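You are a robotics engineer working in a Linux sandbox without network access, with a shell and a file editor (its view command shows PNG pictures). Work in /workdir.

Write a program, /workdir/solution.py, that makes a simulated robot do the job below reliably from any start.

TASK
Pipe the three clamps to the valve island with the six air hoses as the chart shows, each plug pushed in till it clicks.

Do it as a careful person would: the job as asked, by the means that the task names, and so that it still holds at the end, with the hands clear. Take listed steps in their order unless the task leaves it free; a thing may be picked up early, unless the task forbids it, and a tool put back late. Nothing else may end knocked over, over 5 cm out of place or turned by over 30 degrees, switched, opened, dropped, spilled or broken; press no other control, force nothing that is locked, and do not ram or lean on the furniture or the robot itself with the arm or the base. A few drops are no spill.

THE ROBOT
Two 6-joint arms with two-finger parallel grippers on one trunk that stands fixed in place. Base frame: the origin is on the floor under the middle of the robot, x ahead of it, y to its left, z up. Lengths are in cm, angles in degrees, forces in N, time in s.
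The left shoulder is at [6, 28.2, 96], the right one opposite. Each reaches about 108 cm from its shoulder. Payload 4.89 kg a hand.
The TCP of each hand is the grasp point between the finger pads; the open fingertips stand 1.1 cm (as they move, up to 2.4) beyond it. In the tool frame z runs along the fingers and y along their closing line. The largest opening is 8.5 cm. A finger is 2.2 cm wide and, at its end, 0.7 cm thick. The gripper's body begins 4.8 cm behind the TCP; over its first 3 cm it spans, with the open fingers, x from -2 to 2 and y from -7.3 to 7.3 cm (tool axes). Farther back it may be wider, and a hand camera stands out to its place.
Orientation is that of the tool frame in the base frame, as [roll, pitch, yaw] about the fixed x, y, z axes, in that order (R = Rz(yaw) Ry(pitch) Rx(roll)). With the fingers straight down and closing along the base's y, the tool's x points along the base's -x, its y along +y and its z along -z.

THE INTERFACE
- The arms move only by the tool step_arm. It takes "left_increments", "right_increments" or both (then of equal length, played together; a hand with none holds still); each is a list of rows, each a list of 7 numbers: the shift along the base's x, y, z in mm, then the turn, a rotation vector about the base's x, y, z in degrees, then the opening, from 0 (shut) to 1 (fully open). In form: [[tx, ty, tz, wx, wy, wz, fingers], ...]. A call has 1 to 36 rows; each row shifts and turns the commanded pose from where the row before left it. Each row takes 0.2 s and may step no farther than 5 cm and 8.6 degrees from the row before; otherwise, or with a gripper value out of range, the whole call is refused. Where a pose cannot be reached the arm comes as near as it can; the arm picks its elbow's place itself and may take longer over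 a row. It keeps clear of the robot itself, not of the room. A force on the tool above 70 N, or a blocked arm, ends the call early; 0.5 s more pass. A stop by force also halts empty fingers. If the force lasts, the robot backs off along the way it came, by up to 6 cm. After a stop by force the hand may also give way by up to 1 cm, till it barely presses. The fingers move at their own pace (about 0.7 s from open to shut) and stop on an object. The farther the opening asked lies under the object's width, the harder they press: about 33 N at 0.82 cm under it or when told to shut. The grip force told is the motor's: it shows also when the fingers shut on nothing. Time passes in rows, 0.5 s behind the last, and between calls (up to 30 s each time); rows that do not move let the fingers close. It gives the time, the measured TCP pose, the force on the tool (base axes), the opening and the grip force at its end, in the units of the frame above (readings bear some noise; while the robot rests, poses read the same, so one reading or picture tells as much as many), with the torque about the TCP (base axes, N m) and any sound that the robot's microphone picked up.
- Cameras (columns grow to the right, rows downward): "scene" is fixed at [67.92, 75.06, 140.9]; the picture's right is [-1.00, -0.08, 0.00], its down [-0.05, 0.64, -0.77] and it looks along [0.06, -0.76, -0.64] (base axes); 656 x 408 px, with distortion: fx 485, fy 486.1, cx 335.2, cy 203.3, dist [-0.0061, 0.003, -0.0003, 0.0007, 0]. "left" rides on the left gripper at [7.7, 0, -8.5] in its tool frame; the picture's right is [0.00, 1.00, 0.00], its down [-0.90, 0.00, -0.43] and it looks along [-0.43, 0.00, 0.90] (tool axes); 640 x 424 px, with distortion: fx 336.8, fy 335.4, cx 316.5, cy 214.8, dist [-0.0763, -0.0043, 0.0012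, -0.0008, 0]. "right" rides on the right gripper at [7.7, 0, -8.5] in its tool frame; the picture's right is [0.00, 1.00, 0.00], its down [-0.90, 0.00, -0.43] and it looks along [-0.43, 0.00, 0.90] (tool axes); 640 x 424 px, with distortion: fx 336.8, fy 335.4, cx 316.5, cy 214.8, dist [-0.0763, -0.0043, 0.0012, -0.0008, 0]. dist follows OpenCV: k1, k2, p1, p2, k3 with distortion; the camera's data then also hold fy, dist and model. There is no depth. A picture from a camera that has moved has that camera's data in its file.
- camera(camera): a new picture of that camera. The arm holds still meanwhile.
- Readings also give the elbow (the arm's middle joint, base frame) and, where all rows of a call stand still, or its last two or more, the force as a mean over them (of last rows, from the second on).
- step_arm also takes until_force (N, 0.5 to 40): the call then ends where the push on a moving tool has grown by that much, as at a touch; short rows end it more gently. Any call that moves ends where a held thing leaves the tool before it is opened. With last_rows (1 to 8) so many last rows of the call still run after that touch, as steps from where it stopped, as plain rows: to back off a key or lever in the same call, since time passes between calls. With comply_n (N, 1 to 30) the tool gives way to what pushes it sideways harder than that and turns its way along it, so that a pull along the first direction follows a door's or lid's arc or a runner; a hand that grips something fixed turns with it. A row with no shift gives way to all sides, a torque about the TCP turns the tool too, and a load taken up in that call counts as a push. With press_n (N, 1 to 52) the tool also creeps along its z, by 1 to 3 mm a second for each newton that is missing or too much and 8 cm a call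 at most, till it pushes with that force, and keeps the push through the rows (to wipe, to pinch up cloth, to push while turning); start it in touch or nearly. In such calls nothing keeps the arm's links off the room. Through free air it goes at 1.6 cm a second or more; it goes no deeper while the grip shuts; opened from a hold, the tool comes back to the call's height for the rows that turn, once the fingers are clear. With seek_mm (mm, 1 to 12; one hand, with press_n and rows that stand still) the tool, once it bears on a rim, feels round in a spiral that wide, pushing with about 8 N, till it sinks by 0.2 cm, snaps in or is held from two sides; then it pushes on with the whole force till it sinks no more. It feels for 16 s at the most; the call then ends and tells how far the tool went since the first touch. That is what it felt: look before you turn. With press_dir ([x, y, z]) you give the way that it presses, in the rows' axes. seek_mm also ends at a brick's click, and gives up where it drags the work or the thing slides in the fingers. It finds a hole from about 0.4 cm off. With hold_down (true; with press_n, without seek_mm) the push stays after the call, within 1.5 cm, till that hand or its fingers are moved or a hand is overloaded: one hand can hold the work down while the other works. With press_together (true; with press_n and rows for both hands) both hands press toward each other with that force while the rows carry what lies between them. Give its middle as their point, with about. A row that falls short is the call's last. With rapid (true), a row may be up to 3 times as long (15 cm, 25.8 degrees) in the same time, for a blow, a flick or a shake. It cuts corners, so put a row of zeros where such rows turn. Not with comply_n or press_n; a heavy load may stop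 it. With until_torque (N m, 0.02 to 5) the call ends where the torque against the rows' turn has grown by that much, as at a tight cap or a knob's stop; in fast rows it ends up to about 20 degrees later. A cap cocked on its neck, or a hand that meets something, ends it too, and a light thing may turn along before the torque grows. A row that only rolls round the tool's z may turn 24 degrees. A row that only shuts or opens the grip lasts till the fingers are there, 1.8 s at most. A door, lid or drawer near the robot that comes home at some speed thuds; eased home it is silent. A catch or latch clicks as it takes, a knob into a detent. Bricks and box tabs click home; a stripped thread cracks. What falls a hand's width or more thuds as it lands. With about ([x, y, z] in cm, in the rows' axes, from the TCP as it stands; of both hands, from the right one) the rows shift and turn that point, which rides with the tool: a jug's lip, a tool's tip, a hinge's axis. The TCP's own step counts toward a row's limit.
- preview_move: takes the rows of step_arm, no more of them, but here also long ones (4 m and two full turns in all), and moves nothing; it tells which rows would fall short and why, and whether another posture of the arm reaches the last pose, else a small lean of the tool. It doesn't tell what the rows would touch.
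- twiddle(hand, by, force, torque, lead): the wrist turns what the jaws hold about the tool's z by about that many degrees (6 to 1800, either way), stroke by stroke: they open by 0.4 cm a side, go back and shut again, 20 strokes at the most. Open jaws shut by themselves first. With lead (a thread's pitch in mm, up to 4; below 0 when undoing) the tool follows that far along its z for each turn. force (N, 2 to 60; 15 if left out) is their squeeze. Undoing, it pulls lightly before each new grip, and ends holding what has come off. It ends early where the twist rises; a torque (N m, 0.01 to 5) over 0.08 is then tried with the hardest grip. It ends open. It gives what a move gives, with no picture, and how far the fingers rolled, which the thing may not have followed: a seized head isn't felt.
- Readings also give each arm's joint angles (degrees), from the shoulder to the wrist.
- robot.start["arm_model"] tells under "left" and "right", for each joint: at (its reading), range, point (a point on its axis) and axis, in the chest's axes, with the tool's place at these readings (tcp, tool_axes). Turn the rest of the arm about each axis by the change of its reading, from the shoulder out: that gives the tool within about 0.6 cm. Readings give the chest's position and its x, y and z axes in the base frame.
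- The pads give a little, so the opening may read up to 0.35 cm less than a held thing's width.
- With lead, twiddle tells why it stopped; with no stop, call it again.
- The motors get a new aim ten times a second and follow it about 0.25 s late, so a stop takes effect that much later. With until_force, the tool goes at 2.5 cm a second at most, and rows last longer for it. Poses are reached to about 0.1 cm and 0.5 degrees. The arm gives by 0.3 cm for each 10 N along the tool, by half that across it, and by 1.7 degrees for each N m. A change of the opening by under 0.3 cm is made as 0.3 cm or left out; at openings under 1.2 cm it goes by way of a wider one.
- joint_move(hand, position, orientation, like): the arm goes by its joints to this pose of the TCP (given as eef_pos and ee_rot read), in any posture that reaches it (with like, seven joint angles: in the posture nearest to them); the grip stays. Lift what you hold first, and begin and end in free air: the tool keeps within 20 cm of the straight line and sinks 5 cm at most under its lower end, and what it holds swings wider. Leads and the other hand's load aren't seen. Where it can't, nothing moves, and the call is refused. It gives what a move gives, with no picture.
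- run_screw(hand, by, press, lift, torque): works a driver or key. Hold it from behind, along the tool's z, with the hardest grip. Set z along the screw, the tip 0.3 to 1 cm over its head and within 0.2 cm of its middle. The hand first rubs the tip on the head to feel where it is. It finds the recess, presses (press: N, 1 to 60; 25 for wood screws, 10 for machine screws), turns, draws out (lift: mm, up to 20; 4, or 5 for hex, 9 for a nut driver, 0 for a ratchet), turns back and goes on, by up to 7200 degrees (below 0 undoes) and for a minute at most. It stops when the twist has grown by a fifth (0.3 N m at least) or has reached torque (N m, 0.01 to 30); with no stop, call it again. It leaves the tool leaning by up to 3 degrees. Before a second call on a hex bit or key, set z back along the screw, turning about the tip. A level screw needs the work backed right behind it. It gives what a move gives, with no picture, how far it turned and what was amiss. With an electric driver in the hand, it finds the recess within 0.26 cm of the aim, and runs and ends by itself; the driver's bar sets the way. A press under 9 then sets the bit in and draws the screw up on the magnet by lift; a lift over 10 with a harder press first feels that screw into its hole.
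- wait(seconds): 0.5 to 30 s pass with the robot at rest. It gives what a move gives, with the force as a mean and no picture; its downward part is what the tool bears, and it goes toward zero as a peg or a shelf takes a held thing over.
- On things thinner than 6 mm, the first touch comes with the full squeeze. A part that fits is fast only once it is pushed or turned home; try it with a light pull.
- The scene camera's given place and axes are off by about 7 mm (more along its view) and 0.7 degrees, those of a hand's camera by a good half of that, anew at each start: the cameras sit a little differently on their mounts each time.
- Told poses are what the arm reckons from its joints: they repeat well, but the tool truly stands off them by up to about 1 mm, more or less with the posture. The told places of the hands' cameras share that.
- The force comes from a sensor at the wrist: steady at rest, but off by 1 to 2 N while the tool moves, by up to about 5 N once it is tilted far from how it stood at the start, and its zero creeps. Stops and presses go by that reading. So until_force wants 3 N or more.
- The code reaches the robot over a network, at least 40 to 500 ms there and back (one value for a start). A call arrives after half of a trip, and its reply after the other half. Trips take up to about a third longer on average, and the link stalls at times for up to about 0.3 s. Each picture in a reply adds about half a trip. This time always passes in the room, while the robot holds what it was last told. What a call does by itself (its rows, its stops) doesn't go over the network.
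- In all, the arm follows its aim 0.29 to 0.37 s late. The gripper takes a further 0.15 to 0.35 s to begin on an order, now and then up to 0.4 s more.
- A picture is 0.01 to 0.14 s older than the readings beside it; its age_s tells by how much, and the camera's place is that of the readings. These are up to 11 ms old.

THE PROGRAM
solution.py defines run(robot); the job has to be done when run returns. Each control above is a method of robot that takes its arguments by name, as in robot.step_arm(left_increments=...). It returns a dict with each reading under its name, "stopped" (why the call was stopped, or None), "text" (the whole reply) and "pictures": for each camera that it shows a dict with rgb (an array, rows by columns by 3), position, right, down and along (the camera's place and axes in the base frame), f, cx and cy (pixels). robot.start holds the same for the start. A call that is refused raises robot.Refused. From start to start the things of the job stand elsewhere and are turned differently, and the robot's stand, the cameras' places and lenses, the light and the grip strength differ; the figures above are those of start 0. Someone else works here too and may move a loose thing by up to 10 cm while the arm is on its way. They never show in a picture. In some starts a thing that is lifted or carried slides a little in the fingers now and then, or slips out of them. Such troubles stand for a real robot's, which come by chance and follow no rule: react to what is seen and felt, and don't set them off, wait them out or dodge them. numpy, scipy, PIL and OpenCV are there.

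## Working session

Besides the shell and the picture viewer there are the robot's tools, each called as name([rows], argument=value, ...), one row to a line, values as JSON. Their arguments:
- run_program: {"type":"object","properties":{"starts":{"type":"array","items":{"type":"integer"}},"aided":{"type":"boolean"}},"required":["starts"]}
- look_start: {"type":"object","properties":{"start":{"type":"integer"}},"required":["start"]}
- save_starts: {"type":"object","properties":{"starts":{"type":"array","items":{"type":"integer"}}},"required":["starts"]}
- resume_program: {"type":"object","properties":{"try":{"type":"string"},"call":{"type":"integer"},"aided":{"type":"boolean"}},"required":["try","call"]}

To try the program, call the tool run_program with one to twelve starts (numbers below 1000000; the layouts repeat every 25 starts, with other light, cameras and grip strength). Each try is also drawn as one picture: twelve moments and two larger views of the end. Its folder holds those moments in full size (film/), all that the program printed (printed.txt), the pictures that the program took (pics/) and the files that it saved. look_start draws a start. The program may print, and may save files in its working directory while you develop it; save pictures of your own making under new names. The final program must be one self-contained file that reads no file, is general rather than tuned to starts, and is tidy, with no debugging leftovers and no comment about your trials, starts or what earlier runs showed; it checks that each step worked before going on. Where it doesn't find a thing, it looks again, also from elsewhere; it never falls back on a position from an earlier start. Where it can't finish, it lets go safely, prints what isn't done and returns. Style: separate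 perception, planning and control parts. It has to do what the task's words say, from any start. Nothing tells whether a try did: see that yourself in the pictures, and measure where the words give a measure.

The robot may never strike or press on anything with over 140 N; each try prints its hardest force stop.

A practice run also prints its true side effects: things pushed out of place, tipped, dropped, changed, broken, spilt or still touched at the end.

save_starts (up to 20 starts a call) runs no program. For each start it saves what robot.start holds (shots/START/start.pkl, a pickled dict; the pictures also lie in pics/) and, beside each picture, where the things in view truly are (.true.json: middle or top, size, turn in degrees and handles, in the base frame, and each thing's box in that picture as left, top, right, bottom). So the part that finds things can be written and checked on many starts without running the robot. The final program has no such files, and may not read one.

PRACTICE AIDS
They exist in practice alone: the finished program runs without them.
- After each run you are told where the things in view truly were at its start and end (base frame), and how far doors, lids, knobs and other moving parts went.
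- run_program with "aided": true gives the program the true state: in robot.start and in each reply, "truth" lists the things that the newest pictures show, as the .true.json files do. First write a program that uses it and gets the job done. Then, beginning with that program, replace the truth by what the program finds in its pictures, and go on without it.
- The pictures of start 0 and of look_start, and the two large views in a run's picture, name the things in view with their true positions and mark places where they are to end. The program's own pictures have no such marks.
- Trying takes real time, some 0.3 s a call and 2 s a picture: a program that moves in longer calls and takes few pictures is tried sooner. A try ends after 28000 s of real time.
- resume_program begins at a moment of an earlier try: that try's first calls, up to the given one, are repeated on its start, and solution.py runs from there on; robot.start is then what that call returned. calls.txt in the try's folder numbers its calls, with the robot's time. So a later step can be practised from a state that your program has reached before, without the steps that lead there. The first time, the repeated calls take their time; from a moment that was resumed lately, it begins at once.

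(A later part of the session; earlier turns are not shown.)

View /workdir/v/a.png

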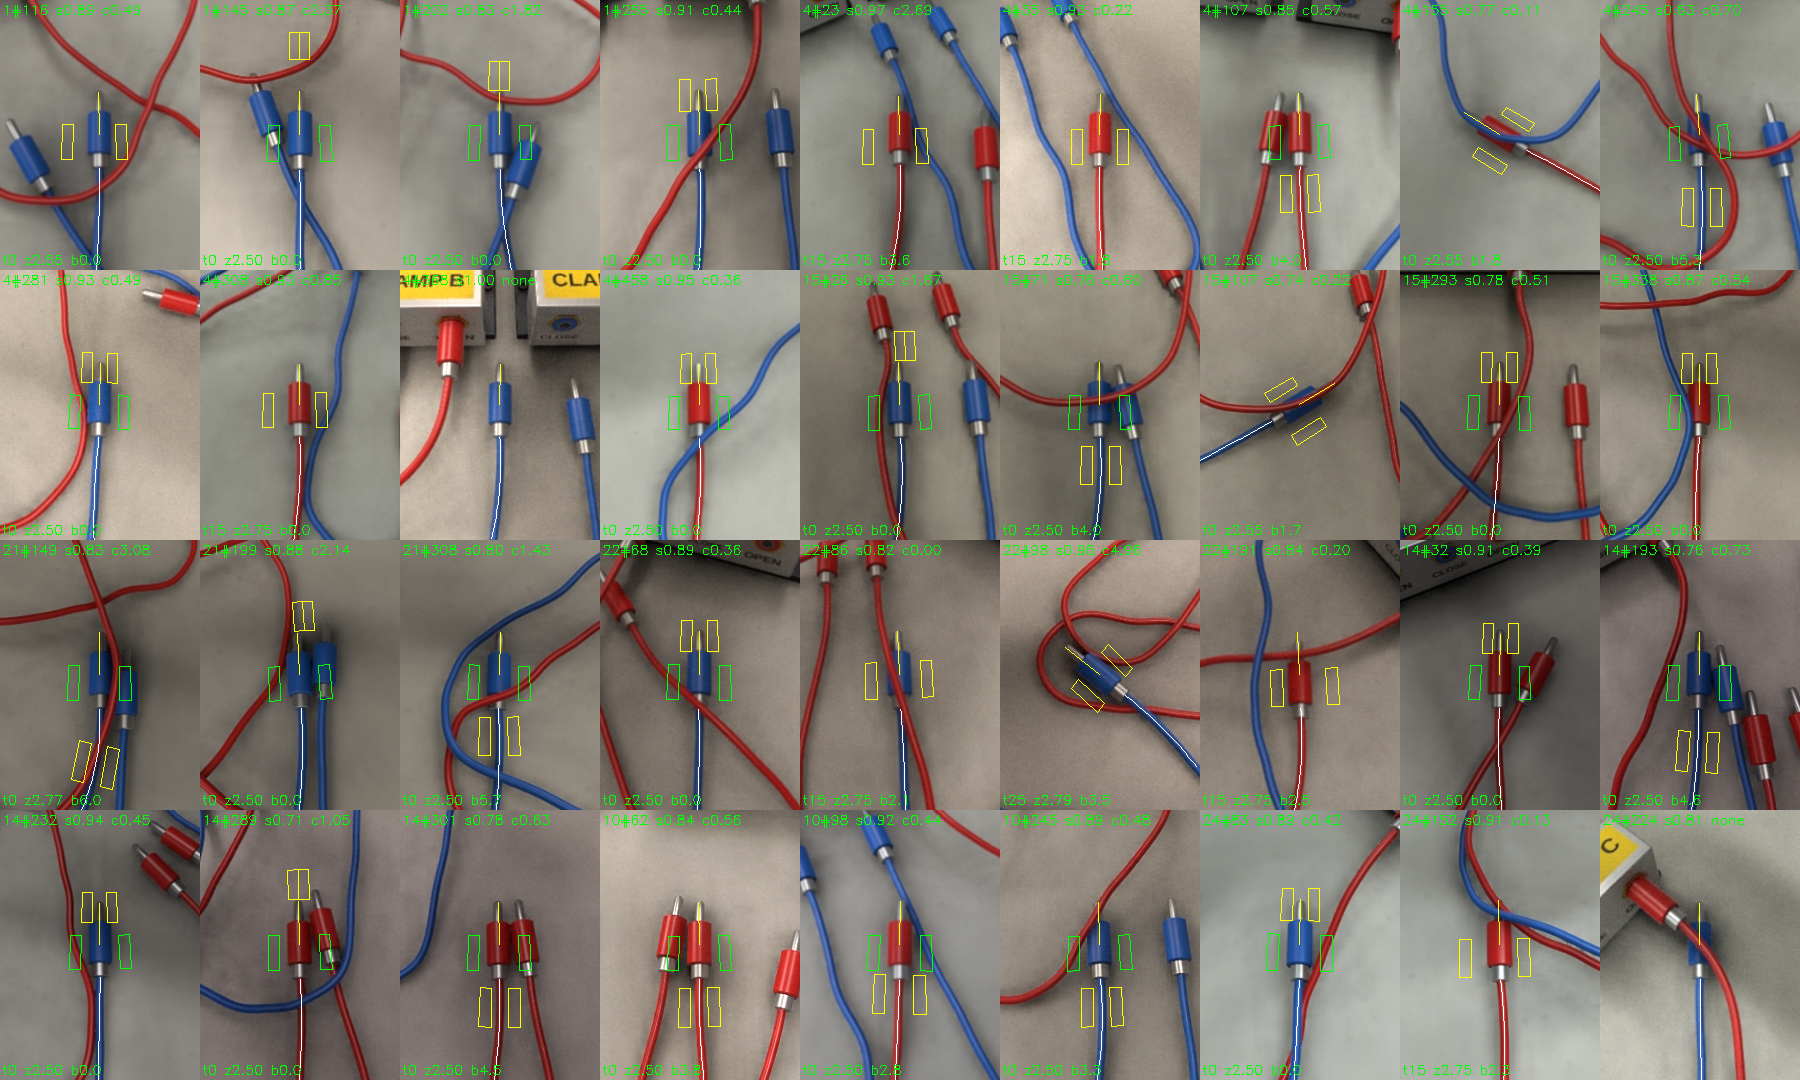

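```bash
cd /workdir && ls && ls src dev && wc -l src/*.py && cat src/10_head.py src/20_view.py
```

```text
dev
pics
runs
shots
solution.py
src
start0
v
dev:
ba0.py
base0.py
brief.py
build.sh
cal008.pkl
cap_held.py
col.py
edit.py
extra.py
held009.pkl
hook.py
lib.py
mp.py
obs0.pkl
offline.py
pics.py
replay.py
sheet.py
state.py
t1.py
t10.py
t2.py
t3.py
t4.py
t5.py
t6.py
t7.py
t8.py
t9.py
tri0.py

src:
10_head.py
20_view.py
30_ports.py
35_chart.py
40_plugs.py
50_hoses.py
60_scene.py
70_planning.py
80_control.py
   85 src/10_head.py
  119 src/20_view.py
  189 src/30_ports.py
   89 src/35_chart.py
  221 src/40_plugs.py
   98 src/50_hoses.py
  202 src/60_scene.py
  369 src/70_planning.py
  425 src/80_control.py
 1797 total
"""Pipe three clamps to a valve island with six push-in air hoses.

The program has three parts:
  perception  finds ports, labels, plugs and hoses in the hand cameras' pictures,
  planning    assigns hoses to ports and chooses hands, grasps and views,
  control     moves the arms, and grips, carries and pushes in the plugs.

Lengths are in cm and angles in degrees, in the robot's base frame.
"""
import contextlib
import itertools
from dataclasses import dataclass, replace
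from functools import cache, cached_property

import cv2
import numpy as np
from scipy.optimize import least_squares, linear_sum_assignment
from scipy.spatial.transform import Rotation

HANDS = ("left", "right")
SIDE = {"left": 1.0, "right": -1.0}
COLOURS = ("blue", "red")
UP = np.array([0.0, 0.0, 1.0])

# The parts. A plug is a steel nipple, a coloured body and a steel ferrule.
BODY_RADIUS, BODY_LENGTH, BODY_BEVEL = 0.75, 2.8, 0.1
NIPPLE_RADIUS, NIPPLE_LENGTH = 0.28, 1.4
FERRULE_RADIUS, FERRULE_LENGTH = 0.55, 0.7
HOSE_RADIUS, HOSE_LENGTH = 0.24, 40.5
SEATED_GAP = 0.08  # the most that a latched plug seems to stand out
RING_DIAMETER, PORT_PITCH = 1.55, 4.1
PORT_COUNT, PLUGS_PER_COLOUR = 12, 6
BENCH_DEPTH = 31.0  # of the free top in front of the ports
LABEL_PLACE, LABEL_SIZE = (1.65, 2.0), (6.5, 1.7)  # behind and above a pair of ports; width and height

# The gripper, with the fingers nearly shut.
FINGER_REACH, FINGER_WIDTH, FINGER_THICKNESS = 2.35, 2.2, 0.7
FULL_OPENING = 8.5
CAMERA_PLACE = np.array([7.7, 0.0, -8.5])


def unit(v):
    return v / np.linalg.norm(v, axis=-1, keepdims=True)


def turn(rotation_vector):
    return Rotation.from_rotvec(rotation_vector, degrees=True).as_matrix()


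def turn_between(a, b):
    """The rotation vector that takes orientation a to orientation b."""
    return Rotation.from_matrix(b @ a.T).as_rotvec(degrees=True)


def direction(heading, pitch=0.0):
    h, p = np.radians(heading), np.radians(pitch)
    return np.stack([np.cos(h) * np.cos(p), np.sin(h) * np.cos(p), np.sin(p) + 0 * h], axis=-1)


def heading_of(v):
    return np.degrees(np.arctan2(v[..., 1], v[..., 0]))


def wrap(angle):
    return (angle + 180.0) % 360.0 - 180.0


def ramp(value, low, high):
    return np.clip((value - low) / (high - low), 0.0, 1.0)


def tool_axes(heading, tilt, lean=0.0):
    """Fingers down and closing across `heading`, swung `tilt` towards it and `lean` about it."""
    return turn([0, 0, heading]) @ turn([lean, 0, 0]) @ turn([0, -tilt, 0]) @ np.diag([-1.0, 1.0, -1.0])


@dataclass
class Pose:
    position: np.ndarray
    axes: np.ndarray

    def moved(self, shift):
        return Pose(self.position + shift, self.axes)


# ======================================================================================
# Perception
# ======================================================================================

class View:
    """A hand camera's picture. `mount` (shift and turn, in camera axes) corrects its told pose."""

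    def __init__(self, picture, hand, mount):
        self.hand, self.mount = hand, mount
        self.rgb = np.asarray(picture["rgb"])
        self.told_position = np.array(picture["position"], float)
        axes = np.array([picture["right"], picture["down"], picture["along"]], float).T
        self.told_axes = Rotation.from_matrix(axes).as_matrix()
        self.focal = np.array([picture["f"], picture.get("fy", picture["f"])], float)
        self.centre = np.array([picture["cx"], picture["cy"]], float)
        self.distortion = np.array(picture.get("dist", np.zeros(5)), float)

    @property
    def position(self):
        return self.told_position + self.told_axes @ self.mount[:3]

    @property
    def axes(self):
        return self.told_axes @ turn(self.mount[3:])

    def project(self, points):
        """Pixels of base-frame points; far outside the picture for points that it cannot show."""
        local = (np.asarray(points) - self.position) @ self.axes
        depth = np.maximum(local[..., 2], 1e-3)
        x, y = local[..., 0] / depth, local[..., 1] / depth
        k1, k2, p1, p2, k3 = self.distortion
        r2 = x * x + y * y
        bounded = np.minimum(r2, 2.5)
        gain = 1 + bounded * (k1 + bounded * (k2 + bounded * k3))
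        u = x * gain + 2 * p1 * x * y + p2 * (r2 + 2 * x * x)
        v = y * gain + p1 * (r2 + 2 * y * y) + 2 * p2 * x * y
        pixels = np.stack([u, v], axis=-1) * self.focal + self.centre
        return np.where((r2 < 2.5)[..., None], pixels, -999.0)

    def local_rays(self, pixels):
        matrix = np.array([[self.focal[0], 0, self.centre[0]], [0, self.focal[1], self.centre[1]], [0, 0, 1]])
        flat = np.asarray(pixels, float).reshape(-1, 1, 2)
        xy = cv2.undistortPointsIter(flat, matrix, self.distortion, None, None, (cv2.TERM_CRITERIA_COUNT, 12, 0))
        rays = np.concatenate([xy[:, 0], np.ones((len(flat), 1))], axis=1)
        return unit(rays).reshape(np.shape(pixels)[:-1] + (3,))

    def rays(self, pixels):
        return self.local_rays(pixels) @ self.axes.T

    def on_plane(self, pixels, point, normal=UP):
        rays = self.rays(pixels)
        return self.position + rays * (((point - self.position) @ normal) / (rays @ normal))[..., None]

    @staticmethod
    def sample(image, pixels, outside=0.0):
        flat = np.asarray(pixels, np.float32).reshape(-1, 2)
        padded = np.zeros((-(-max(len(flat), 1) // 1024), 1024, 2), np.float32)
        padded.reshape(-1, 2)[:len(flat)] = flat
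        values = cv2.remap(image, padded, None, cv2.INTER_LINEAR, borderValue=outside)
        return values.reshape(-1)[:len(flat)].reshape(np.shape(pixels)[:-1])

    def at(self, image, points, outside=0.0):
        return self.sample(image, self.project(points), outside)

    def shows(self, points):
        return self.at(self.hidden, points, outside=1.0) < 0.5

    @cached_property
    def balanced(self):
        """The colour planes, scaled so that the grey bench top is 1 in each."""
        image = cv2.GaussianBlur(self.rgb.astype(np.float32), (0, 0), 0.6)
        bench = np.median(image[:int(0.6 * len(image)):4, ::4].reshape(-1, 3), axis=0)
        return cv2.split(image / np.maximum(bench, 8.0))

    @cached_property
    def brightness(self):
        return sum(self.balanced) / 3

    @cached_property
    def tint(self):
        """How strongly each pixel leans to a colour, whatever light falls on it: 0 for grey."""
        r, g, b = self.balanced
        return {"red": (r - np.maximum(g, b)) / (r + 0.15),
                "blue": (b - r) / (b + 0.15),
                "yellow": (np.minimum(r, g) - b) / (g + 0.15)}

    @cached_property
    def paint(self):
        """How surely each pixel shows a hose or a plug body of a colour, from 0 to 1."""
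        return {colour: ramp(self.tint[colour], 0.18, 0.42) for colour in COLOURS}

    @cached_property
    def painted(self):
        """Either colour, and the grey seams where the two meet."""
        either = np.maximum(*self.paint.values())
        seams = [cv2.dilate(paint, np.ones((7, 7), np.uint8)) for paint in self.paint.values()]
        return np.maximum(either, np.min([*seams, cv2.morphologyEx(either, cv2.MORPH_CLOSE, np.ones((5, 5), np.uint8))], axis=0))

    @cached_property
    def likely(self):
        """The paint of a colour, and a good part of whatever may lie over it."""
        return {colour: paint + 0.6 * (self.painted - paint) for colour, paint in self.paint.items()}

    @cached_property
    def unsure(self):
        """1 wherever a plug or a hose may be, as far as this picture tells."""
        return np.maximum(cv2.dilate(self.painted, np.ones((3, 3), np.uint8)), self.hidden)

    @cached_property
    def hidden(self):
        """1 where the gripper's own dark fingers fill the picture."""
        dark = (self.brightness < 0.42) & (np.maximum(self.tint["red"], self.tint["blue"]) < 0.25)
        dark[:int(0.56 * len(dark))] = False
        dark = cv2.morphologyEx(dark.astype(np.uint8), cv2.MORPH_OPEN, np.ones((11, 11), np.uint8))
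        labels = cv2.connectedComponents(dark)[1]
        fingers = np.isin(labels, [k for k in np.unique(labels[-1]) if k])
        return cv2.dilate(fingers.astype(np.float32), np.ones((5, 5), np.uint8))
```

```bash
cd /workdir && cat src/60_scene.py src/70_planning.py
```

```text
# ---- what is known of the bench ------------------------------------------------------

class Row:
    """The frame of the row of ports: depth into the blocks, and distance to the left of the row's middle."""

    def __init__(self, ports):
        self.origin = (ports[0].position + ports[-1].position) / 2
        self.axis, self.across = ports[0].axis, np.cross(UP, ports[0].axis)
        self.heading = heading_of(self.axis)
        self.half_span = (ports[0].position - self.origin) @ self.across

    def local(self, points):
        return (points - self.origin) @ self.axis, (points - self.origin) @ self.across

    def point(self, depth, lateral, height):
        return (self.origin * (1, 1, 0) + np.multiply.outer(depth, self.axis)
                + np.multiply.outer(lateral, self.across) + height * UP)


@dataclass(eq=False)
class Hose:
    """Two plugs that belong together, and by how much the next best pairing is worse."""
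    plugs: tuple
    margin: float


def pairings(items):
    if not items:
        yield []
    for k in range(1, len(items)):
        for rest in pairings(items[1:k] + items[k + 1:]):
            yield [(items[0], items[k])] + rest


class Scene:
    """The ports, the plugs, and the evidence of which plugs share a hose."""

    def __init__(self, ports):
        self.ports, self.row = ports, Row(ports)
        self.partner = {}
        self.bench = None
        self.plugs, self.views = [], []
        self.votes, self.old_votes, self.courses = {}, {}, {}

    def loose(self):
        return [plug for plug in self.plugs if plug.port is None]

    def unlatched(self):
        return [plug for plug in self.plugs if plug.port and not plug.clicked]

    def free_ports(self):
        return [port for port in self.ports if all(plug.port is not port for plug in self.plugs)]

    def top(self, points):
        """How high the blocks, the chart and the seated plugs stand at these places."""
        depth, lateral = self.row.local(points)
        within = abs(lateral) < self.row.half_span + 3.4
        rise = np.select([within & (depth > 10), within & (depth > 3), within & (depth > -0.3)], [30, 6, 2.4], -np.inf)
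        for plug in self.plugs:
            if plug.port:
                near = (depth > -3.8) & (abs(lateral - self.row.local(plug.centre)[1]) < 1.1)
                rise = np.where(near, np.maximum(rise, 1.0), rise)
        return self.row.origin[2] + rise

    def in_sight(self, view, points):
        """Whether nothing that is fixed stands between a camera and these places on the bench."""
        sight = view.position - points
        clear = np.ones(len(points), bool)
        for height in self.row.origin[2] + np.array([-3.0, -0.6, 0.0, 0.6, 2.0]):
            clear &= self.top(points + sight * ((height - points[:, 2]) / sight[:, 2])[:, None]) < height
        return clear

    def detect(self, views):
        """The loose plugs in these pictures, the clearest first, each once."""
        found = [(plug.score - 0.004 * np.linalg.norm(plug.centre - view.position), plug) for view in views
                 for plug in find_plugs(view, self.bench + BODY_RADIUS, lambda points: self.in_sight(view, points))]
        plugs = []
        for _, plug in sorted(found, key=lambda entry: -entry[0]):
            if plug.score > 0.56 and all(np.linalg.norm(plug.centre - other.centre) > 1.2 for other in plugs):
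                plugs.append(plug)
        return plugs

    def track(self, views):
        """Brings the loose plugs up to date with these pictures. One that should show but doesn't scores 0."""
        detected = self.detect(views)
        for colour in COLOURS:
            own = [plug for plug in self.plugs if plug.colour == colour]
            known = [plug for plug in own if plug.port is None]
            found = [plug for plug in detected if plug.colour == colour][:PLUGS_PER_COLOUR - len(own) + len(known)]
            shown = [plug for plug in known if any(view.shows(np.array([plug.tip, plug.tail])).all() for view in views)]
            for plug in shown:
                plug.score = 0.0
            for limit, candidates in ((1.2, known), (np.inf, shown)):
                gaps = np.array([[np.linalg.norm(a.centre - b.centre) for b in found] for a in candidates])
                gaps = gaps.reshape(len(candidates), len(found))
                matches = [(candidates[i], found[j]) for i, j in zip(*linear_sum_assignment(np.minimum(gaps, limit)))
                           if gaps[i, j] < limit]
                for plug, sighting in matches:
                    plug.centre, plug.axis, plug.score = sighting.centre, sighting.axis, sighting.score
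                    found.remove(sighting)
                    if plug in shown:
                        shown.remove(plug)
            self.plugs += found[:PLUGS_PER_COLOUR - len(own)]

    def unfinished(self, colour):
        """The plugs of the hoses that still have a loose end."""
        free = self.free_ports()
        return [plug for plug in self.plugs
                if plug.colour == colour and (plug.port is None or self.partner[plug.port] in free)]

    def begin_survey(self):
        self.old_votes = {pair: 0.35 * (self.old_votes.get(pair, 0) + self.votes.get(pair, 0))
                          for pair in {*self.old_votes, *self.votes}}
        self.views, self.courses = [], {}

    def add_overviews(self, views):
        """Finds the loose plugs and traces their hoses, in these pictures and the survey's earlier ones."""
        self.views += views
        self.track(self.views)
        self.votes = {}
        for view, colour in itertools.product(self.views, COLOURS):
            plugs = [plug for plug in self.unfinished(colour) if (view.project(plug.tail) > 0).all()
                     and (view.project(plug.tail) < view.rgb.shape[1::-1]).all()]
            costs = hose_costs(view, colour)
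            for k, plug in enumerate(plugs[:-1]):
                traces = trace_hose(view, costs, plug, plugs[k + 1:], self.bench + HOSE_RADIUS)
                for other, (cost, course) in zip(plugs[k + 1:], traces):
                    pair = frozenset((plug, other))
                    if 14 - cost > self.votes.get(pair, 0):
                        self.votes[pair] = 14 - cost
                        self.courses[plug, other], self.courses[other, plug] = course, course[::-1]

    def hoses(self, colour):
        """The likeliest way to pair the plugs of the hoses that are not finished."""
        plugs = self.unfinished(colour)
        plugs += [None] * (PLUGS_PER_COLOUR - sum(plug.colour == colour for plug in self.plugs))
        possible = [pairs for pairs in pairings(plugs) if not any(a and b and a.port and b.port for a, b in pairs)]
        ranked = sorted(((sum(self.votes.get(frozenset(pair), 0) + self.old_votes.get(frozenset(pair), 0)
                              for pair in pairs), pairs) for pairs in possible), key=lambda entry: -entry[0])
        best, chosen = ranked[0]
        return [Hose(pair, min((best - total for total, pairs in ranked if pair not in pairs), default=np.inf))
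                for pair in chosen if None not in pair]

    @staticmethod
    def seat(plug, port, gap=0.0):
        seated = seated_plug(port, gap)
        plug.centre, plug.axis, plug.score, plug.port = seated.centre, seated.axis, 1.0, port

    def unseat(self, plug):
        plug.centre = plug.centre * (1, 1, 0) + (self.bench + BODY_RADIUS) * UP - 3 * plug.axis
        plug.port, plug.clicked, plug.score = None, False, 0.0

    def check_seats(self, views):
        """Brings the plugs in the ports up to date with close pictures of the row."""
        for plug in self.plugs:
            showing = [view for view in views if plug.port and view.shows(np.array([plug.port.position, plug.tail])).all()]
            if showing:
                gap = find_seat_gap(showing, plug.port)
                if gap is None:
                    self.unseat(plug)
                elif gap > SEATED_GAP + 0.25 or not plug.clicked:
                    self.seat(plug, plug.port, gap)
                    plug.clicked = False


class Crowding:
    """A map of what is in the fingers' way on the bench: 1 under a raised hose, less on one that lies flat."""

    CELL = 0.25
    CORNER = (-BENCH_DEPTH - 6, -62.0)

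    def __init__(self, scene, views, *ignored):
        """`ignored` are lines of points along things that are to be moved."""
        self.row = scene.row
        depth, lateral = np.meshgrid(np.arange(self.CORNER[0], 12, self.CELL),
                                     np.arange(self.CORNER[1], -self.CORNER[1], self.CELL))
        ground = scene.row.point(depth, lateral, scene.bench)
        others = np.ones(depth.shape, np.float32)
        for line in ignored:
            cv2.polylines(others, [np.round(self.cells(line)).astype(np.int32)], False, 0, int(1.5 / self.CELL))
        taken = np.max([occupancy(views, ground + height * UP) * (1.0 if height > 1.4 else 0.5)
                        for height in np.arange(HOSE_RADIUS, 4.3, 0.35)], axis=0)
        self.taken = np.maximum(taken * others, 0.6 * (scene.top(ground) > scene.bench)).astype(np.float32)

    def cells(self, points):
        return (np.stack(self.row.local(points), axis=-1) - self.CORNER) / self.CELL

    @cache
    def blurred(self, blur):
        return cv2.GaussianBlur(self.taken, (0, 0), blur / self.CELL)

    def around(self, points, blur):
        return View.sample(self.blurred(blur), self.cells(points), outside=1.0)

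    def at_grips(self, centres, axes, doubt):
        """What it costs to grip plugs that lie, within `doubt`, at these poses."""
        along, across = (grid.ravel() for grid in np.meshgrid((-1.3, -0.4, 0.5), np.linspace(-1.8, 1.8, 7)))
        points = centres[:, None] + along[:, None] * axes[:, None] + across[:, None] * np.cross(UP, axes)[:, None]
        beyond_edge = np.maximum(-self.row.local(centres)[0] - (BENCH_DEPTH - 7), 0)
        return 7.5 * self.around(points, doubt).mean(axis=1) + 0.3 * beyond_edge


# ======================================================================================
# Planning
# ======================================================================================

class Kinematics:
    """One arm's joints, to tell which poses it reaches."""

    def __init__(self, model, readings):
        chest, frame = np.array(readings["chest position"]), np.array(readings["chest axes"]).T
        real = np.linalg.norm(model["axis"], axis=1) > 0.5
        self.points = np.array(model["point"])[real] @ frame.T + chest
        self.axes = unit(np.array(model["axis"])[real]) @ frame.T
        self.home, self.limits = np.array(model["at"])[real], np.array(model["range"])[real]
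        self.tool = Pose(frame @ model["tcp"] + chest, frame @ np.array(model["tool_axes"]).T)

    def forward(self, angles):
        """The tool's pose at these joint angles, and how it moves for a degree of each."""
        rotation, shift, points, axes = np.eye(3), np.zeros(3), [], []
        for point, axis, step in zip(self.points, self.axes, turn(self.axes * (angles - self.home)[:, None])):
            points.append(rotation @ point + shift)
            axes.append(rotation @ axis)
            rotation = rotation @ step
            shift = points[-1] - rotation @ point
        pose = Pose(rotation @ self.tool.position + shift, rotation @ self.tool.axes)
        return pose, np.hstack([np.radians(np.cross(axes, pose.position - points)), axes]).T

    def slack(self, target):
        """How many degrees the joints keep from their limits at a pose; 0 if it is out of reach."""
        angles = self.home
        for _ in range(40):
            pose, slope = self.forward(angles)
            error = np.append(target.position - pose.position, turn_between(pose.axes, target.axes))
            if abs(error).max() < 0.05:
                return np.minimum(angles - self.limits[:, 0], self.limits[:, 1] - angles).min()
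            step = np.linalg.solve(slope.T @ slope + 1e-4 * np.eye(len(angles)), slope.T @ error)
            angles = np.clip(angles + step / max(1, abs(step).max() / 25), *self.limits.T)
        return 0.0


def camera_pose(target, distance, heading, tilt):
    """The tool's pose that shows a point from nearly above, in the part of the picture that the fingers leave free."""
    axes = tool_axes(heading, tilt)
    sight = axes @ np.array([-np.sin(np.radians(15)), 0.0, np.cos(np.radians(15))])
    return Pose(target - distance * sight - axes @ CAMERA_PLACE, axes)


def parked_pose(scene, hand):
    return Pose(np.array([52.0, 42 * SIDE[hand], scene.row.origin[2] + 30]), tool_axes(0, 0))


# ---- which plug goes where -----------------------------------------------------------

@dataclass
class Job:
    plug: Plug
    port: Port
    hose: Hose


def left_end_first(scene, hose):
    """A hose's plugs, the one first that must go to the left port if the hose is not to make a loop."""
    first, second = hose.plugs
    course = scene.courses.get((first, second))
    if course is not None:
        to_left = wrap(np.diff(heading_of(np.diff(course, axis=0)))).sum() > 0
    else:
        to_left = (first.centre - second.centre) @ scene.row.across > 0
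    return (first, second) if to_left else (second, first)


def cover(scene, place, port):
    """How much the hose that will hang from a port hinders the grip on a plug at a place (depth, lateral)."""
    lane, far_lane = (scene.row.local(end.position)[1] for end in (port, scene.partner[port]))
    lane += (far_lane - lane) / 2 * ramp(-place[0], 4, 19) ** 1.7
    return np.exp(-((place[1] - lane) / 3) ** 2) * np.interp(-place[0], (6, 9, 14, 19, 22), (1.5, 1, 0.5, 0.3, 0))


def opening_moves(scene, hose, link, links):
    """For each end of a hose going in first: the job, its own cost, and what each fitted link adds to that."""
    plugs = left_end_first(scene, hose)
    moves = []
    for first, outward in ((0, 1), (1, -1)):
        place, mate = (scene.row.local(plugs[k].centre) for k in (first, 1 - first))
        lane, far_lane = (scene.row.local(link[k].position)[1] for k in (first, 1 - first))
        dragged = (0.6 * mate[0] + 0.4 * (mate[0] - place[0] - BODY_LENGTH / 2), lane + np.clip(mate[1] - lane, -22, 22))
        cost = (((lane - place[1]) ** 2 + (far_lane - dragged[1]) ** 2) / 35 ** 2 + abs(dragged[1] - mate[1]) / 10
                + 4 * ramp(outward * (place[1] - lane), -1, 4) + 1.3 * cover(scene, dragged, link[first]))
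        covers = {other: sum(cover(scene, place, port) + 1.3 * cover(scene, dragged, port) for port in other)
                  for other in links}
        moves.append((Job(plugs[first], link[first], hose), cost, covers))
    return moves


def plan_jobs(scene):
    """The plugs that can be pushed in next, with their ports, the most promising first.

    Hoses that have one end in come first. The others are ordered and shared out among the links
    so that as few loose plugs as possible come to lie under fitted hoses.
< truncated lines 301-306 >
...  links = [(port, scene.partner[port]) for k, port in enumerate(scene.ports) if scene.partner[port] in scene.ports[k:]]
    open_links = frozenset(link for link in links if all(port in free for port in link))
    fresh = frozenset(hose for hose in hoses if not any(plug.port for plug in hose.plugs))
    moves = {(hose, link): opening_moves(scene, hose, link, links)
             for hose in hoses for link in links if hose in fresh and hose.plugs[0].colour == link[0].colour}

    @cache
    def choices(hoses_left, links_left):
        ranked = []
        for (hose, link), ends in moves.items():
            if hose in hoses_left and link in links_left:
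                later = choices(hoses_left - {hose}, links_left - {link})
                ranked += [(cost + sum(covers[other] for other in links if other not in links_left)
                            + (later[0][0] if later else 0), job) for job, cost, covers in ends]
        return sorted(ranked, key=lambda entry: entry[0])

    return begun + [job for _, job in choices(fresh, open_links)]


# ---- grasps --------------------------------------------------------------------------

TILTS = {15.0: 0.0, 0.0: 0.1, 25.0: 0.2}  # with the cost of each
LEAST_SLACK = 14.0
SLIDING_GAP, DEEP_GAP, SHALLOW_GAP = 0.15, 0.2, 0.5


@dataclass
class Grasp:
    """Where the fingers close, and on how wide a thing.

    Where there is no room to come down, they come down at `entry`, nearly shut, and there spread and slide along.
    What they hold is then dragged along the bench by `shift`.
    """
    hand: str
    tilt: float
    pose: Pose
    opening: float
    width: float
    cost: float = 0.0
    entry: Pose = None
    entry_opening: float = 0.0
    shift: np.ndarray = None

    @property
    def touchdown(self):
        return (self.entry, self.entry_opening) if self.entry else (self.pose, self.opening)


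def grip_pose(scene, point, heading, tilt, gap):
    """The pose that puts the middle of the pads at `point`, with the fingertips `gap` above the bench."""
    axes = tool_axes(heading, tilt)
    height = scene.bench + gap + FINGER_REACH * -axes[2, 2] + FINGER_WIDTH / 2 * abs(axes[2, 0])
    return Pose(point - axes[:, 2] * (height - point[2]) / -axes[2, 2], axes)


def plug_pose(scene, plug, tilt, gap=DEEP_GAP, back=0.35):
    """The pose that grips a plug by its body and leaves its front end free."""
    rise = plug.centre[2] - BODY_RADIUS - scene.bench
    return grip_pose(scene, plug.centre - back * plug.axis, plug.heading, tilt, max(gap, min(gap, DEEP_GAP) + rise))


def hand_is_clear(scene, pose, opening):
    """Whether fingers, knuckles and camera keep off the blocks and the seated plugs at a pose."""
    half = opening / 2
    boxes = [(0.0, 1.2, half + 0.8, FINGER_REACH), (0.0, 1.2, half + 1.3, 0.3), (0.0, 2.0, half + 2.8, -2.0),
             (0.0, 3.5, 6.8, -4.8), (CAMERA_PLACE[0], 2.5, 3.0, CAMERA_PLACE[2] + 1.5)]
    points = [(middle + a * x, b * y, z) for middle, x, y, z in boxes for a in (-1, 0, 1) for b in (-1, -0.5, 0.5, 1)]
    points = pose.position + np.array(points) @ pose.axes.T
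    return (points[:, 2] > scene.top(points)).all()


def hindrance(scene, clutter, pose, opening):
    """The areas between and under the fingers that other things take: at any height, and well above the bench."""
    outer = opening / 2 + FINGER_THICKNESS
    along = np.linspace(-1, 1, 13) * (FINGER_WIDTH / 2 + 0.1)
    across = np.linspace(-1, 1, 41) * (outer + 0.1)
    heights = np.array([0.5, *np.arange(1.4, 4.3, 0.35)])
    section = pose.position + along[:, None, None] * pose.axes[:, 0] + across[:, None] * pose.axes[:, 1]
    drops = (scene.bench + heights[:, None, None] - section[..., 2]) / pose.axes[2, 2]
    points = section + drops[..., None] * pose.axes[:, 2]
    low, high = clutter.on_bench(points[0]), clutter.in_air(points[1:]).max(axis=0)
    cell = (along[1] - along[0]) * (across[1] - across[0]) * np.where(abs(across) < outer - 0.25, 1.0, 0.3)
    return (np.maximum(low, high) * cell).sum(), (high * cell).sum()


def taken_along(clutter, plug, start, end, half_width):
    """Stations along a plug's axis, and the area that other things take at each within a strip round the axis."""
    stations, across = np.arange(start, end, 0.1), np.arange(-half_width, half_width + 0.05, 0.1)
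    points = plug.centre + stations[:, None, None] * plug.axis + across[:, None] * direction(plug.heading + 90)
    return stations, 0.01 * clutter.on_bench(points).sum(axis=1)


def failed_before(failures, pose):
    return 2.0 * sum(np.linalg.norm((pose.position - failure)[:2]) < 1.2 for failure in failures)


def direct_grips(scene, clutter, plug, hand, tilts):
    """Grips that come straight down on a plug's body. A shallow one stays above hoses that lie on the bench."""
    for tilt, (opening, offset), back in itertools.product(tilts, ((2.7, 0), (2.2, 0), (2.7, 0.3), (2.7, -0.3)), (0.35, 0.8)):
        for gap in (DEEP_GAP, SHALLOW_GAP) if tilt == 0 else (DEEP_GAP,):
            pose = plug_pose(scene, plug, tilt, gap, back).moved(offset * direction(plug.heading + 90))
            anywhere, high = hindrance(scene, clutter, pose, opening)
            cost = 3 * anywhere if gap == DEEP_GAP else 0.6 + 0.3 * anywhere + 2 * high
            yield Grasp(hand, tilt, pose, opening, 2 * BODY_RADIUS,
                        cost + TILTS[tilt] + 0.1 * (2.7 - opening + abs(offset) + back - 0.35))


def sliding_grips(scene, clutter, plug, lead, hand):
    """Grips that come down on a plug's line, before or behind it, and push other hoses aside on their way to it."""
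    side = direction(plug.heading + 90)
    entries = [(plug.centre + 2.75 * plug.axis, plug.heading, 1.0), (plug.centre - 2.8 * plug.axis, plug.heading, 1.65)]
    entries += [(plug.centre + ahead * plug.axis + offset * side, plug.heading, 0.0)
                for ahead in (4.3, 5.3, 6.5) for offset in (0, -0.5, 0.5)]
    entries += [(lead[k], heading_of(lead[k - 3] - lead[k + 3]), 1.0) for k in range(6, len(lead) - 3, 3)]
    pose = plug_pose(scene, plug, 0.0, SLIDING_GAP)
    for point, heading, opening in entries:
        entry = grip_pose(scene, point, heading, 0.0, SLIDING_GAP)
        station = (point - plug.centre) @ plug.axis
        uphill = sorted(np.sign(station) * np.array([BODY_LENGTH / 2, abs(station) - FINGER_WIDTH / 2]))
        cost = (0.25 + 0.04 * abs(station) + 0.3 * abs((point - plug.centre) @ side)
                + 4 * hindrance(scene, clutter, entry, opening)[0]
                + 1.2 * taken_along(clutter, plug, *uphill, 0.9)[1].sum()
                + 0.1 * taken_along(clutter, plug, *sorted((0, station)), 1.9)[1].sum())
        yield Grasp(hand, 0.0, pose, 2.5, 2 * BODY_RADIUS, cost, entry, opening)


def plan_draw_back(scene, clutter, plug, grasp):
    """The shift that brings a gripped plug's nose out from under other hoses; None if there are none."""
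    start = min((grasp.touchdown[0].position - plug.centre) @ plug.axis, 0) + FINGER_WIDTH / 2
    if grasp.entry and start == FINGER_WIDTH / 2:
        return None
    end = BODY_LENGTH / 2 + NIPPLE_LENGTH + 0.5
    stations, areas = taken_along(clutter, plug, start, end, 1.0)
    if areas.sum() < 0.1:
        return None
    shifts = np.arange(min(end + 0.5 - stations[np.cumsum(areas) > 0.05][0], 6.0), 0, -1)[:, None] * -direction(plug.heading)
    return next((shift for shift in shifts if hand_is_clear(scene, grasp.pose.moved(shift), grasp.width)), None)


def plan_grip(scene, views, plug, hand, tilts, failures):
    """The least hindered way to take a plug by its body, or None."""
    lead = find_lead(views[0], plug)[0]
    clutter = Clutter(views, lead, plug, [other for other in scene.loose() if other is not plug])
    grasps = [*direct_grips(scene, clutter, plug, hand, tilts),
              *(sliding_grips(scene, clutter, plug, lead, hand) if 0 in tilts else ())]
    for grasp in grasps:
        grasp.cost += failed_before(failures, grasp.touchdown[0])
    for grasp in sorted(grasps, key=lambda grasp: grasp.cost):
        if all(hand_is_clear(scene, pose, grasp.opening) for pose in (grasp.pose, grasp.touchdown[0])):
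            grasp.shift = plan_draw_back(scene, clutter, plug, grasp)
            return grasp
    return None


def in_tool(plug, tool):
    return Plug(plug.colour, (plug.centre - tool.position) @ tool.axes, plug.axis @ tool.axes)


def in_base(held, tool):
    return Plug(held.colour, tool.position + tool.axes @ held.centre, tool.axes @ held.axis)


def placing_pose(held, target, tilt):
    """The tool's pose that brings a held plug to the pose of `target`."""
    axes = tool_axes(target.heading, tilt)
    axes = Rotation.align_vectors([target.axis], [axes @ held.axis])[0].as_matrix() @ axes
    return Pose(target.centre - axes @ held.centre, axes)


def reach_of(arms, hand, poses):
    """The least slack of an arm at these poses and above them; 0 where it would have to cross far over."""
    if min(SIDE[hand] * pose.position[1] for pose in poses) < -22:
        return 0.0
    return min(arms[hand].slack(pose.moved(rise * UP)) for pose in poses for rise in (0, 8))


def choose_hand(scene, arms, plug, port):
    """The hand that best reaches both a plug and its port, and the tilts at which it does: none if it doesn't."""
    options = []
    for hand in HANDS:
        slacks = {}
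        for tilt in TILTS:
            pose = plug_pose(scene, plug, tilt)
            slacks[tilt] = reach_of(arms, hand, (pose, placing_pose(in_tool(plug, pose), seated_plug(port), tilt)))
        options.append((sum(min(slack, 60) for slack in slacks.values()) + 0.01 * SIDE[hand] * plug.centre[1], hand,
                        [tilt for tilt, slack in slacks.items() if slack >= LEAST_SLACK]))
    return max(options)[1:]


# ---- bringing a plug into the open ---------------------------------------------------

def hose_grasps(scene, views, plug, course, failures):
    """Grasps along a plug's hose, each with its point on the hose and the length of hose before it."""
    for index in range(3, min(len(course) - 3, 56), 2):
        heading = heading_of(course[index - 3] - course[index + 3])
        heading = scene.row.heading + (heading - scene.row.heading + 90) % 180 - 90
        point, sureness = centre_on_hose(views, plug.colour, course[index], heading)
        grasp = Grasp("", 0.0, grip_pose(scene, point, heading, 0.0, 0.1), 1.3, 2 * HOSE_RADIUS)
        shown = [view for view in views if view.shows(point + 1.5 * direction(np.arange(0, 360, 45))).all()]
        if (len(shown) > 1 and sureness > 0.6 and scene.row.local(point)[0] > -BENCH_DEPTH
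                and hand_is_clear(scene, grasp.pose, grasp.opening)):
            shown.sort(key=lambda view: np.linalg.norm(view.position - point))
            stretch = point + np.linspace(-3, 3, 25)[:, None] * direction(heading)
            blocked = hindrance(scene, Clutter(shown, stretch, None, scene.loose()), grasp.pose, grasp.opening)[0]
            grasp.cost = 4 * blocked + 2 * (1 - sureness) + 0.012 * index + failed_before(failures, grasp.pose)
            yield grasp, point, index * TRACE_STEP


def dragged_plugs(plug, point, length, shifts):
    """Where a plug comes to lie, and which way it points, when its hose is dragged at `point` by each shift."""
    chords = (plug.centre - point - shifts) * (1, 1, 0)
    leash = (np.linalg.norm(plug.centre - point) + length + BODY_LENGTH / 2 + FERRULE_LENGTH) / 2
    trailed = -unit(chords) * np.maximum(np.linalg.norm(chords, axis=1, keepdims=True) - leash, 0)
    stiffness = np.exp(-length / 7)
    moves = stiffness * shifts + (1 - stiffness) * trailed
    swing = (1 - stiffness) * ramp(np.linalg.norm(trailed, axis=1, keepdims=True), 0, 8)
    return plug.centre + moves, unit((1 - swing) * plug.axis + swing * unit(chords))


def plan_haul(scene, arms, views, job, failures):
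    """The best way to drag a plug by its hose to where it can be gripped, or None."""
    plug = job.plug
    mate = next(other for other in job.hose.plugs if other is not plug)
    stub = plug.tail - np.arange(12)[:, None] * TRACE_STEP * plug.axis - (BODY_RADIUS - HOSE_RADIUS) * UP
    course = scene.courses.get((plug, mate), stub)
    crowding = Crowding(scene, views, np.array([plug.tip, *course[:-12 if mate.port and course is not stub else None]]))
    shifts = np.array([distance * direction(scene.row.heading + 180 + angle)
                       for distance in (5, 7, 9, 12, 15) for angle in range(-105, 106, 15)])
    options = []
    for grasp, point, length in hose_grasps(scene, views, plug, course, failures):
        centres, axes = dragged_plugs(plug, point, length, shifts)
        way = point + np.linspace(0.1, 1, 14)[:, None, None] * shifts
        moves = np.linalg.norm(centres - plug.centre, axis=1)
        costs = (grasp.cost + 0.6 * crowding.at_grips(centres, axes, min(0.5 + 0.25 * (length // 2), 1.75))
                 + 5 * crowding.around(way, 0.75).max(axis=0) + 3 * ramp(-moves, -6, 0)
                 + ramp(abs(wrap(heading_of(axes) - scene.row.heading)), 50, 130) + 0.015 * np.linalg.norm(shifts, axis=1))
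        if mate.port:
            costs[np.linalg.norm(point + shifts - mate.tail, axis=1) > HOSE_LENGTH - length - 2] = np.inf
        options += [(cost, grasp, shift, Plug(plug.colour, centre, axis))
                    for cost, shift, centre, axis in zip(costs, shifts, centres, axes) if cost < 8]
    best = None
    for cost, grasp, shift, moved in sorted(options, key=lambda option: option[0])[:150]:
        if best and cost >= best.cost:
            break
        poses = [grasp.pose.moved(share * shift) for share in (0, 0.5, 1)]
        slack, hand = max((reach_of(arms, hand, poses[::2]), hand) for hand in HANDS)
        if slack >= LEAST_SLACK and all(hand_is_clear(scene, pose, grasp.opening) for pose in poses):
            if not choose_hand(scene, arms, moved, job.port)[1]:
                cost += 1 + 0.03 * abs((moved.centre - job.port.position) @ scene.row.across)
            if best is None or cost < best.cost:
                best = replace(grasp, hand=hand, cost=cost, shift=shift)
    return best


def plan_put_down(scene, arms, grasp, held, port):
    """The pose that lays a held plug on an open part of the bench before its port, with slack in its hose."""
    lane = scene.row.local(port.position)[1]
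    depth, lateral = (grid.ravel() for grid in np.meshgrid(np.arange(-22.0, -7.0), lane + np.arange(-14.0, 15.0)))
    spots = scene.row.point(depth, lateral, scene.bench + BODY_RADIUS)
    stretch = np.linalg.norm(spots - scene.partner[port].position, axis=1)
    costs = (Crowding(scene, scene.views).at_grips(spots, np.tile(scene.row.axis, (len(spots), 1)), 1.0)
             + 0.01 * (abs(lateral - lane) - depth) + ramp(stretch, 24, 34))
    poses = (placing_pose(held, Plug(held.colour, spots[k], scene.row.axis), grasp.tilt) for k in np.argsort(costs))
    return next((pose for pose in poses if reach_of(arms, grasp.hand, [pose]) >= LEAST_SLACK), grasp.pose)
```

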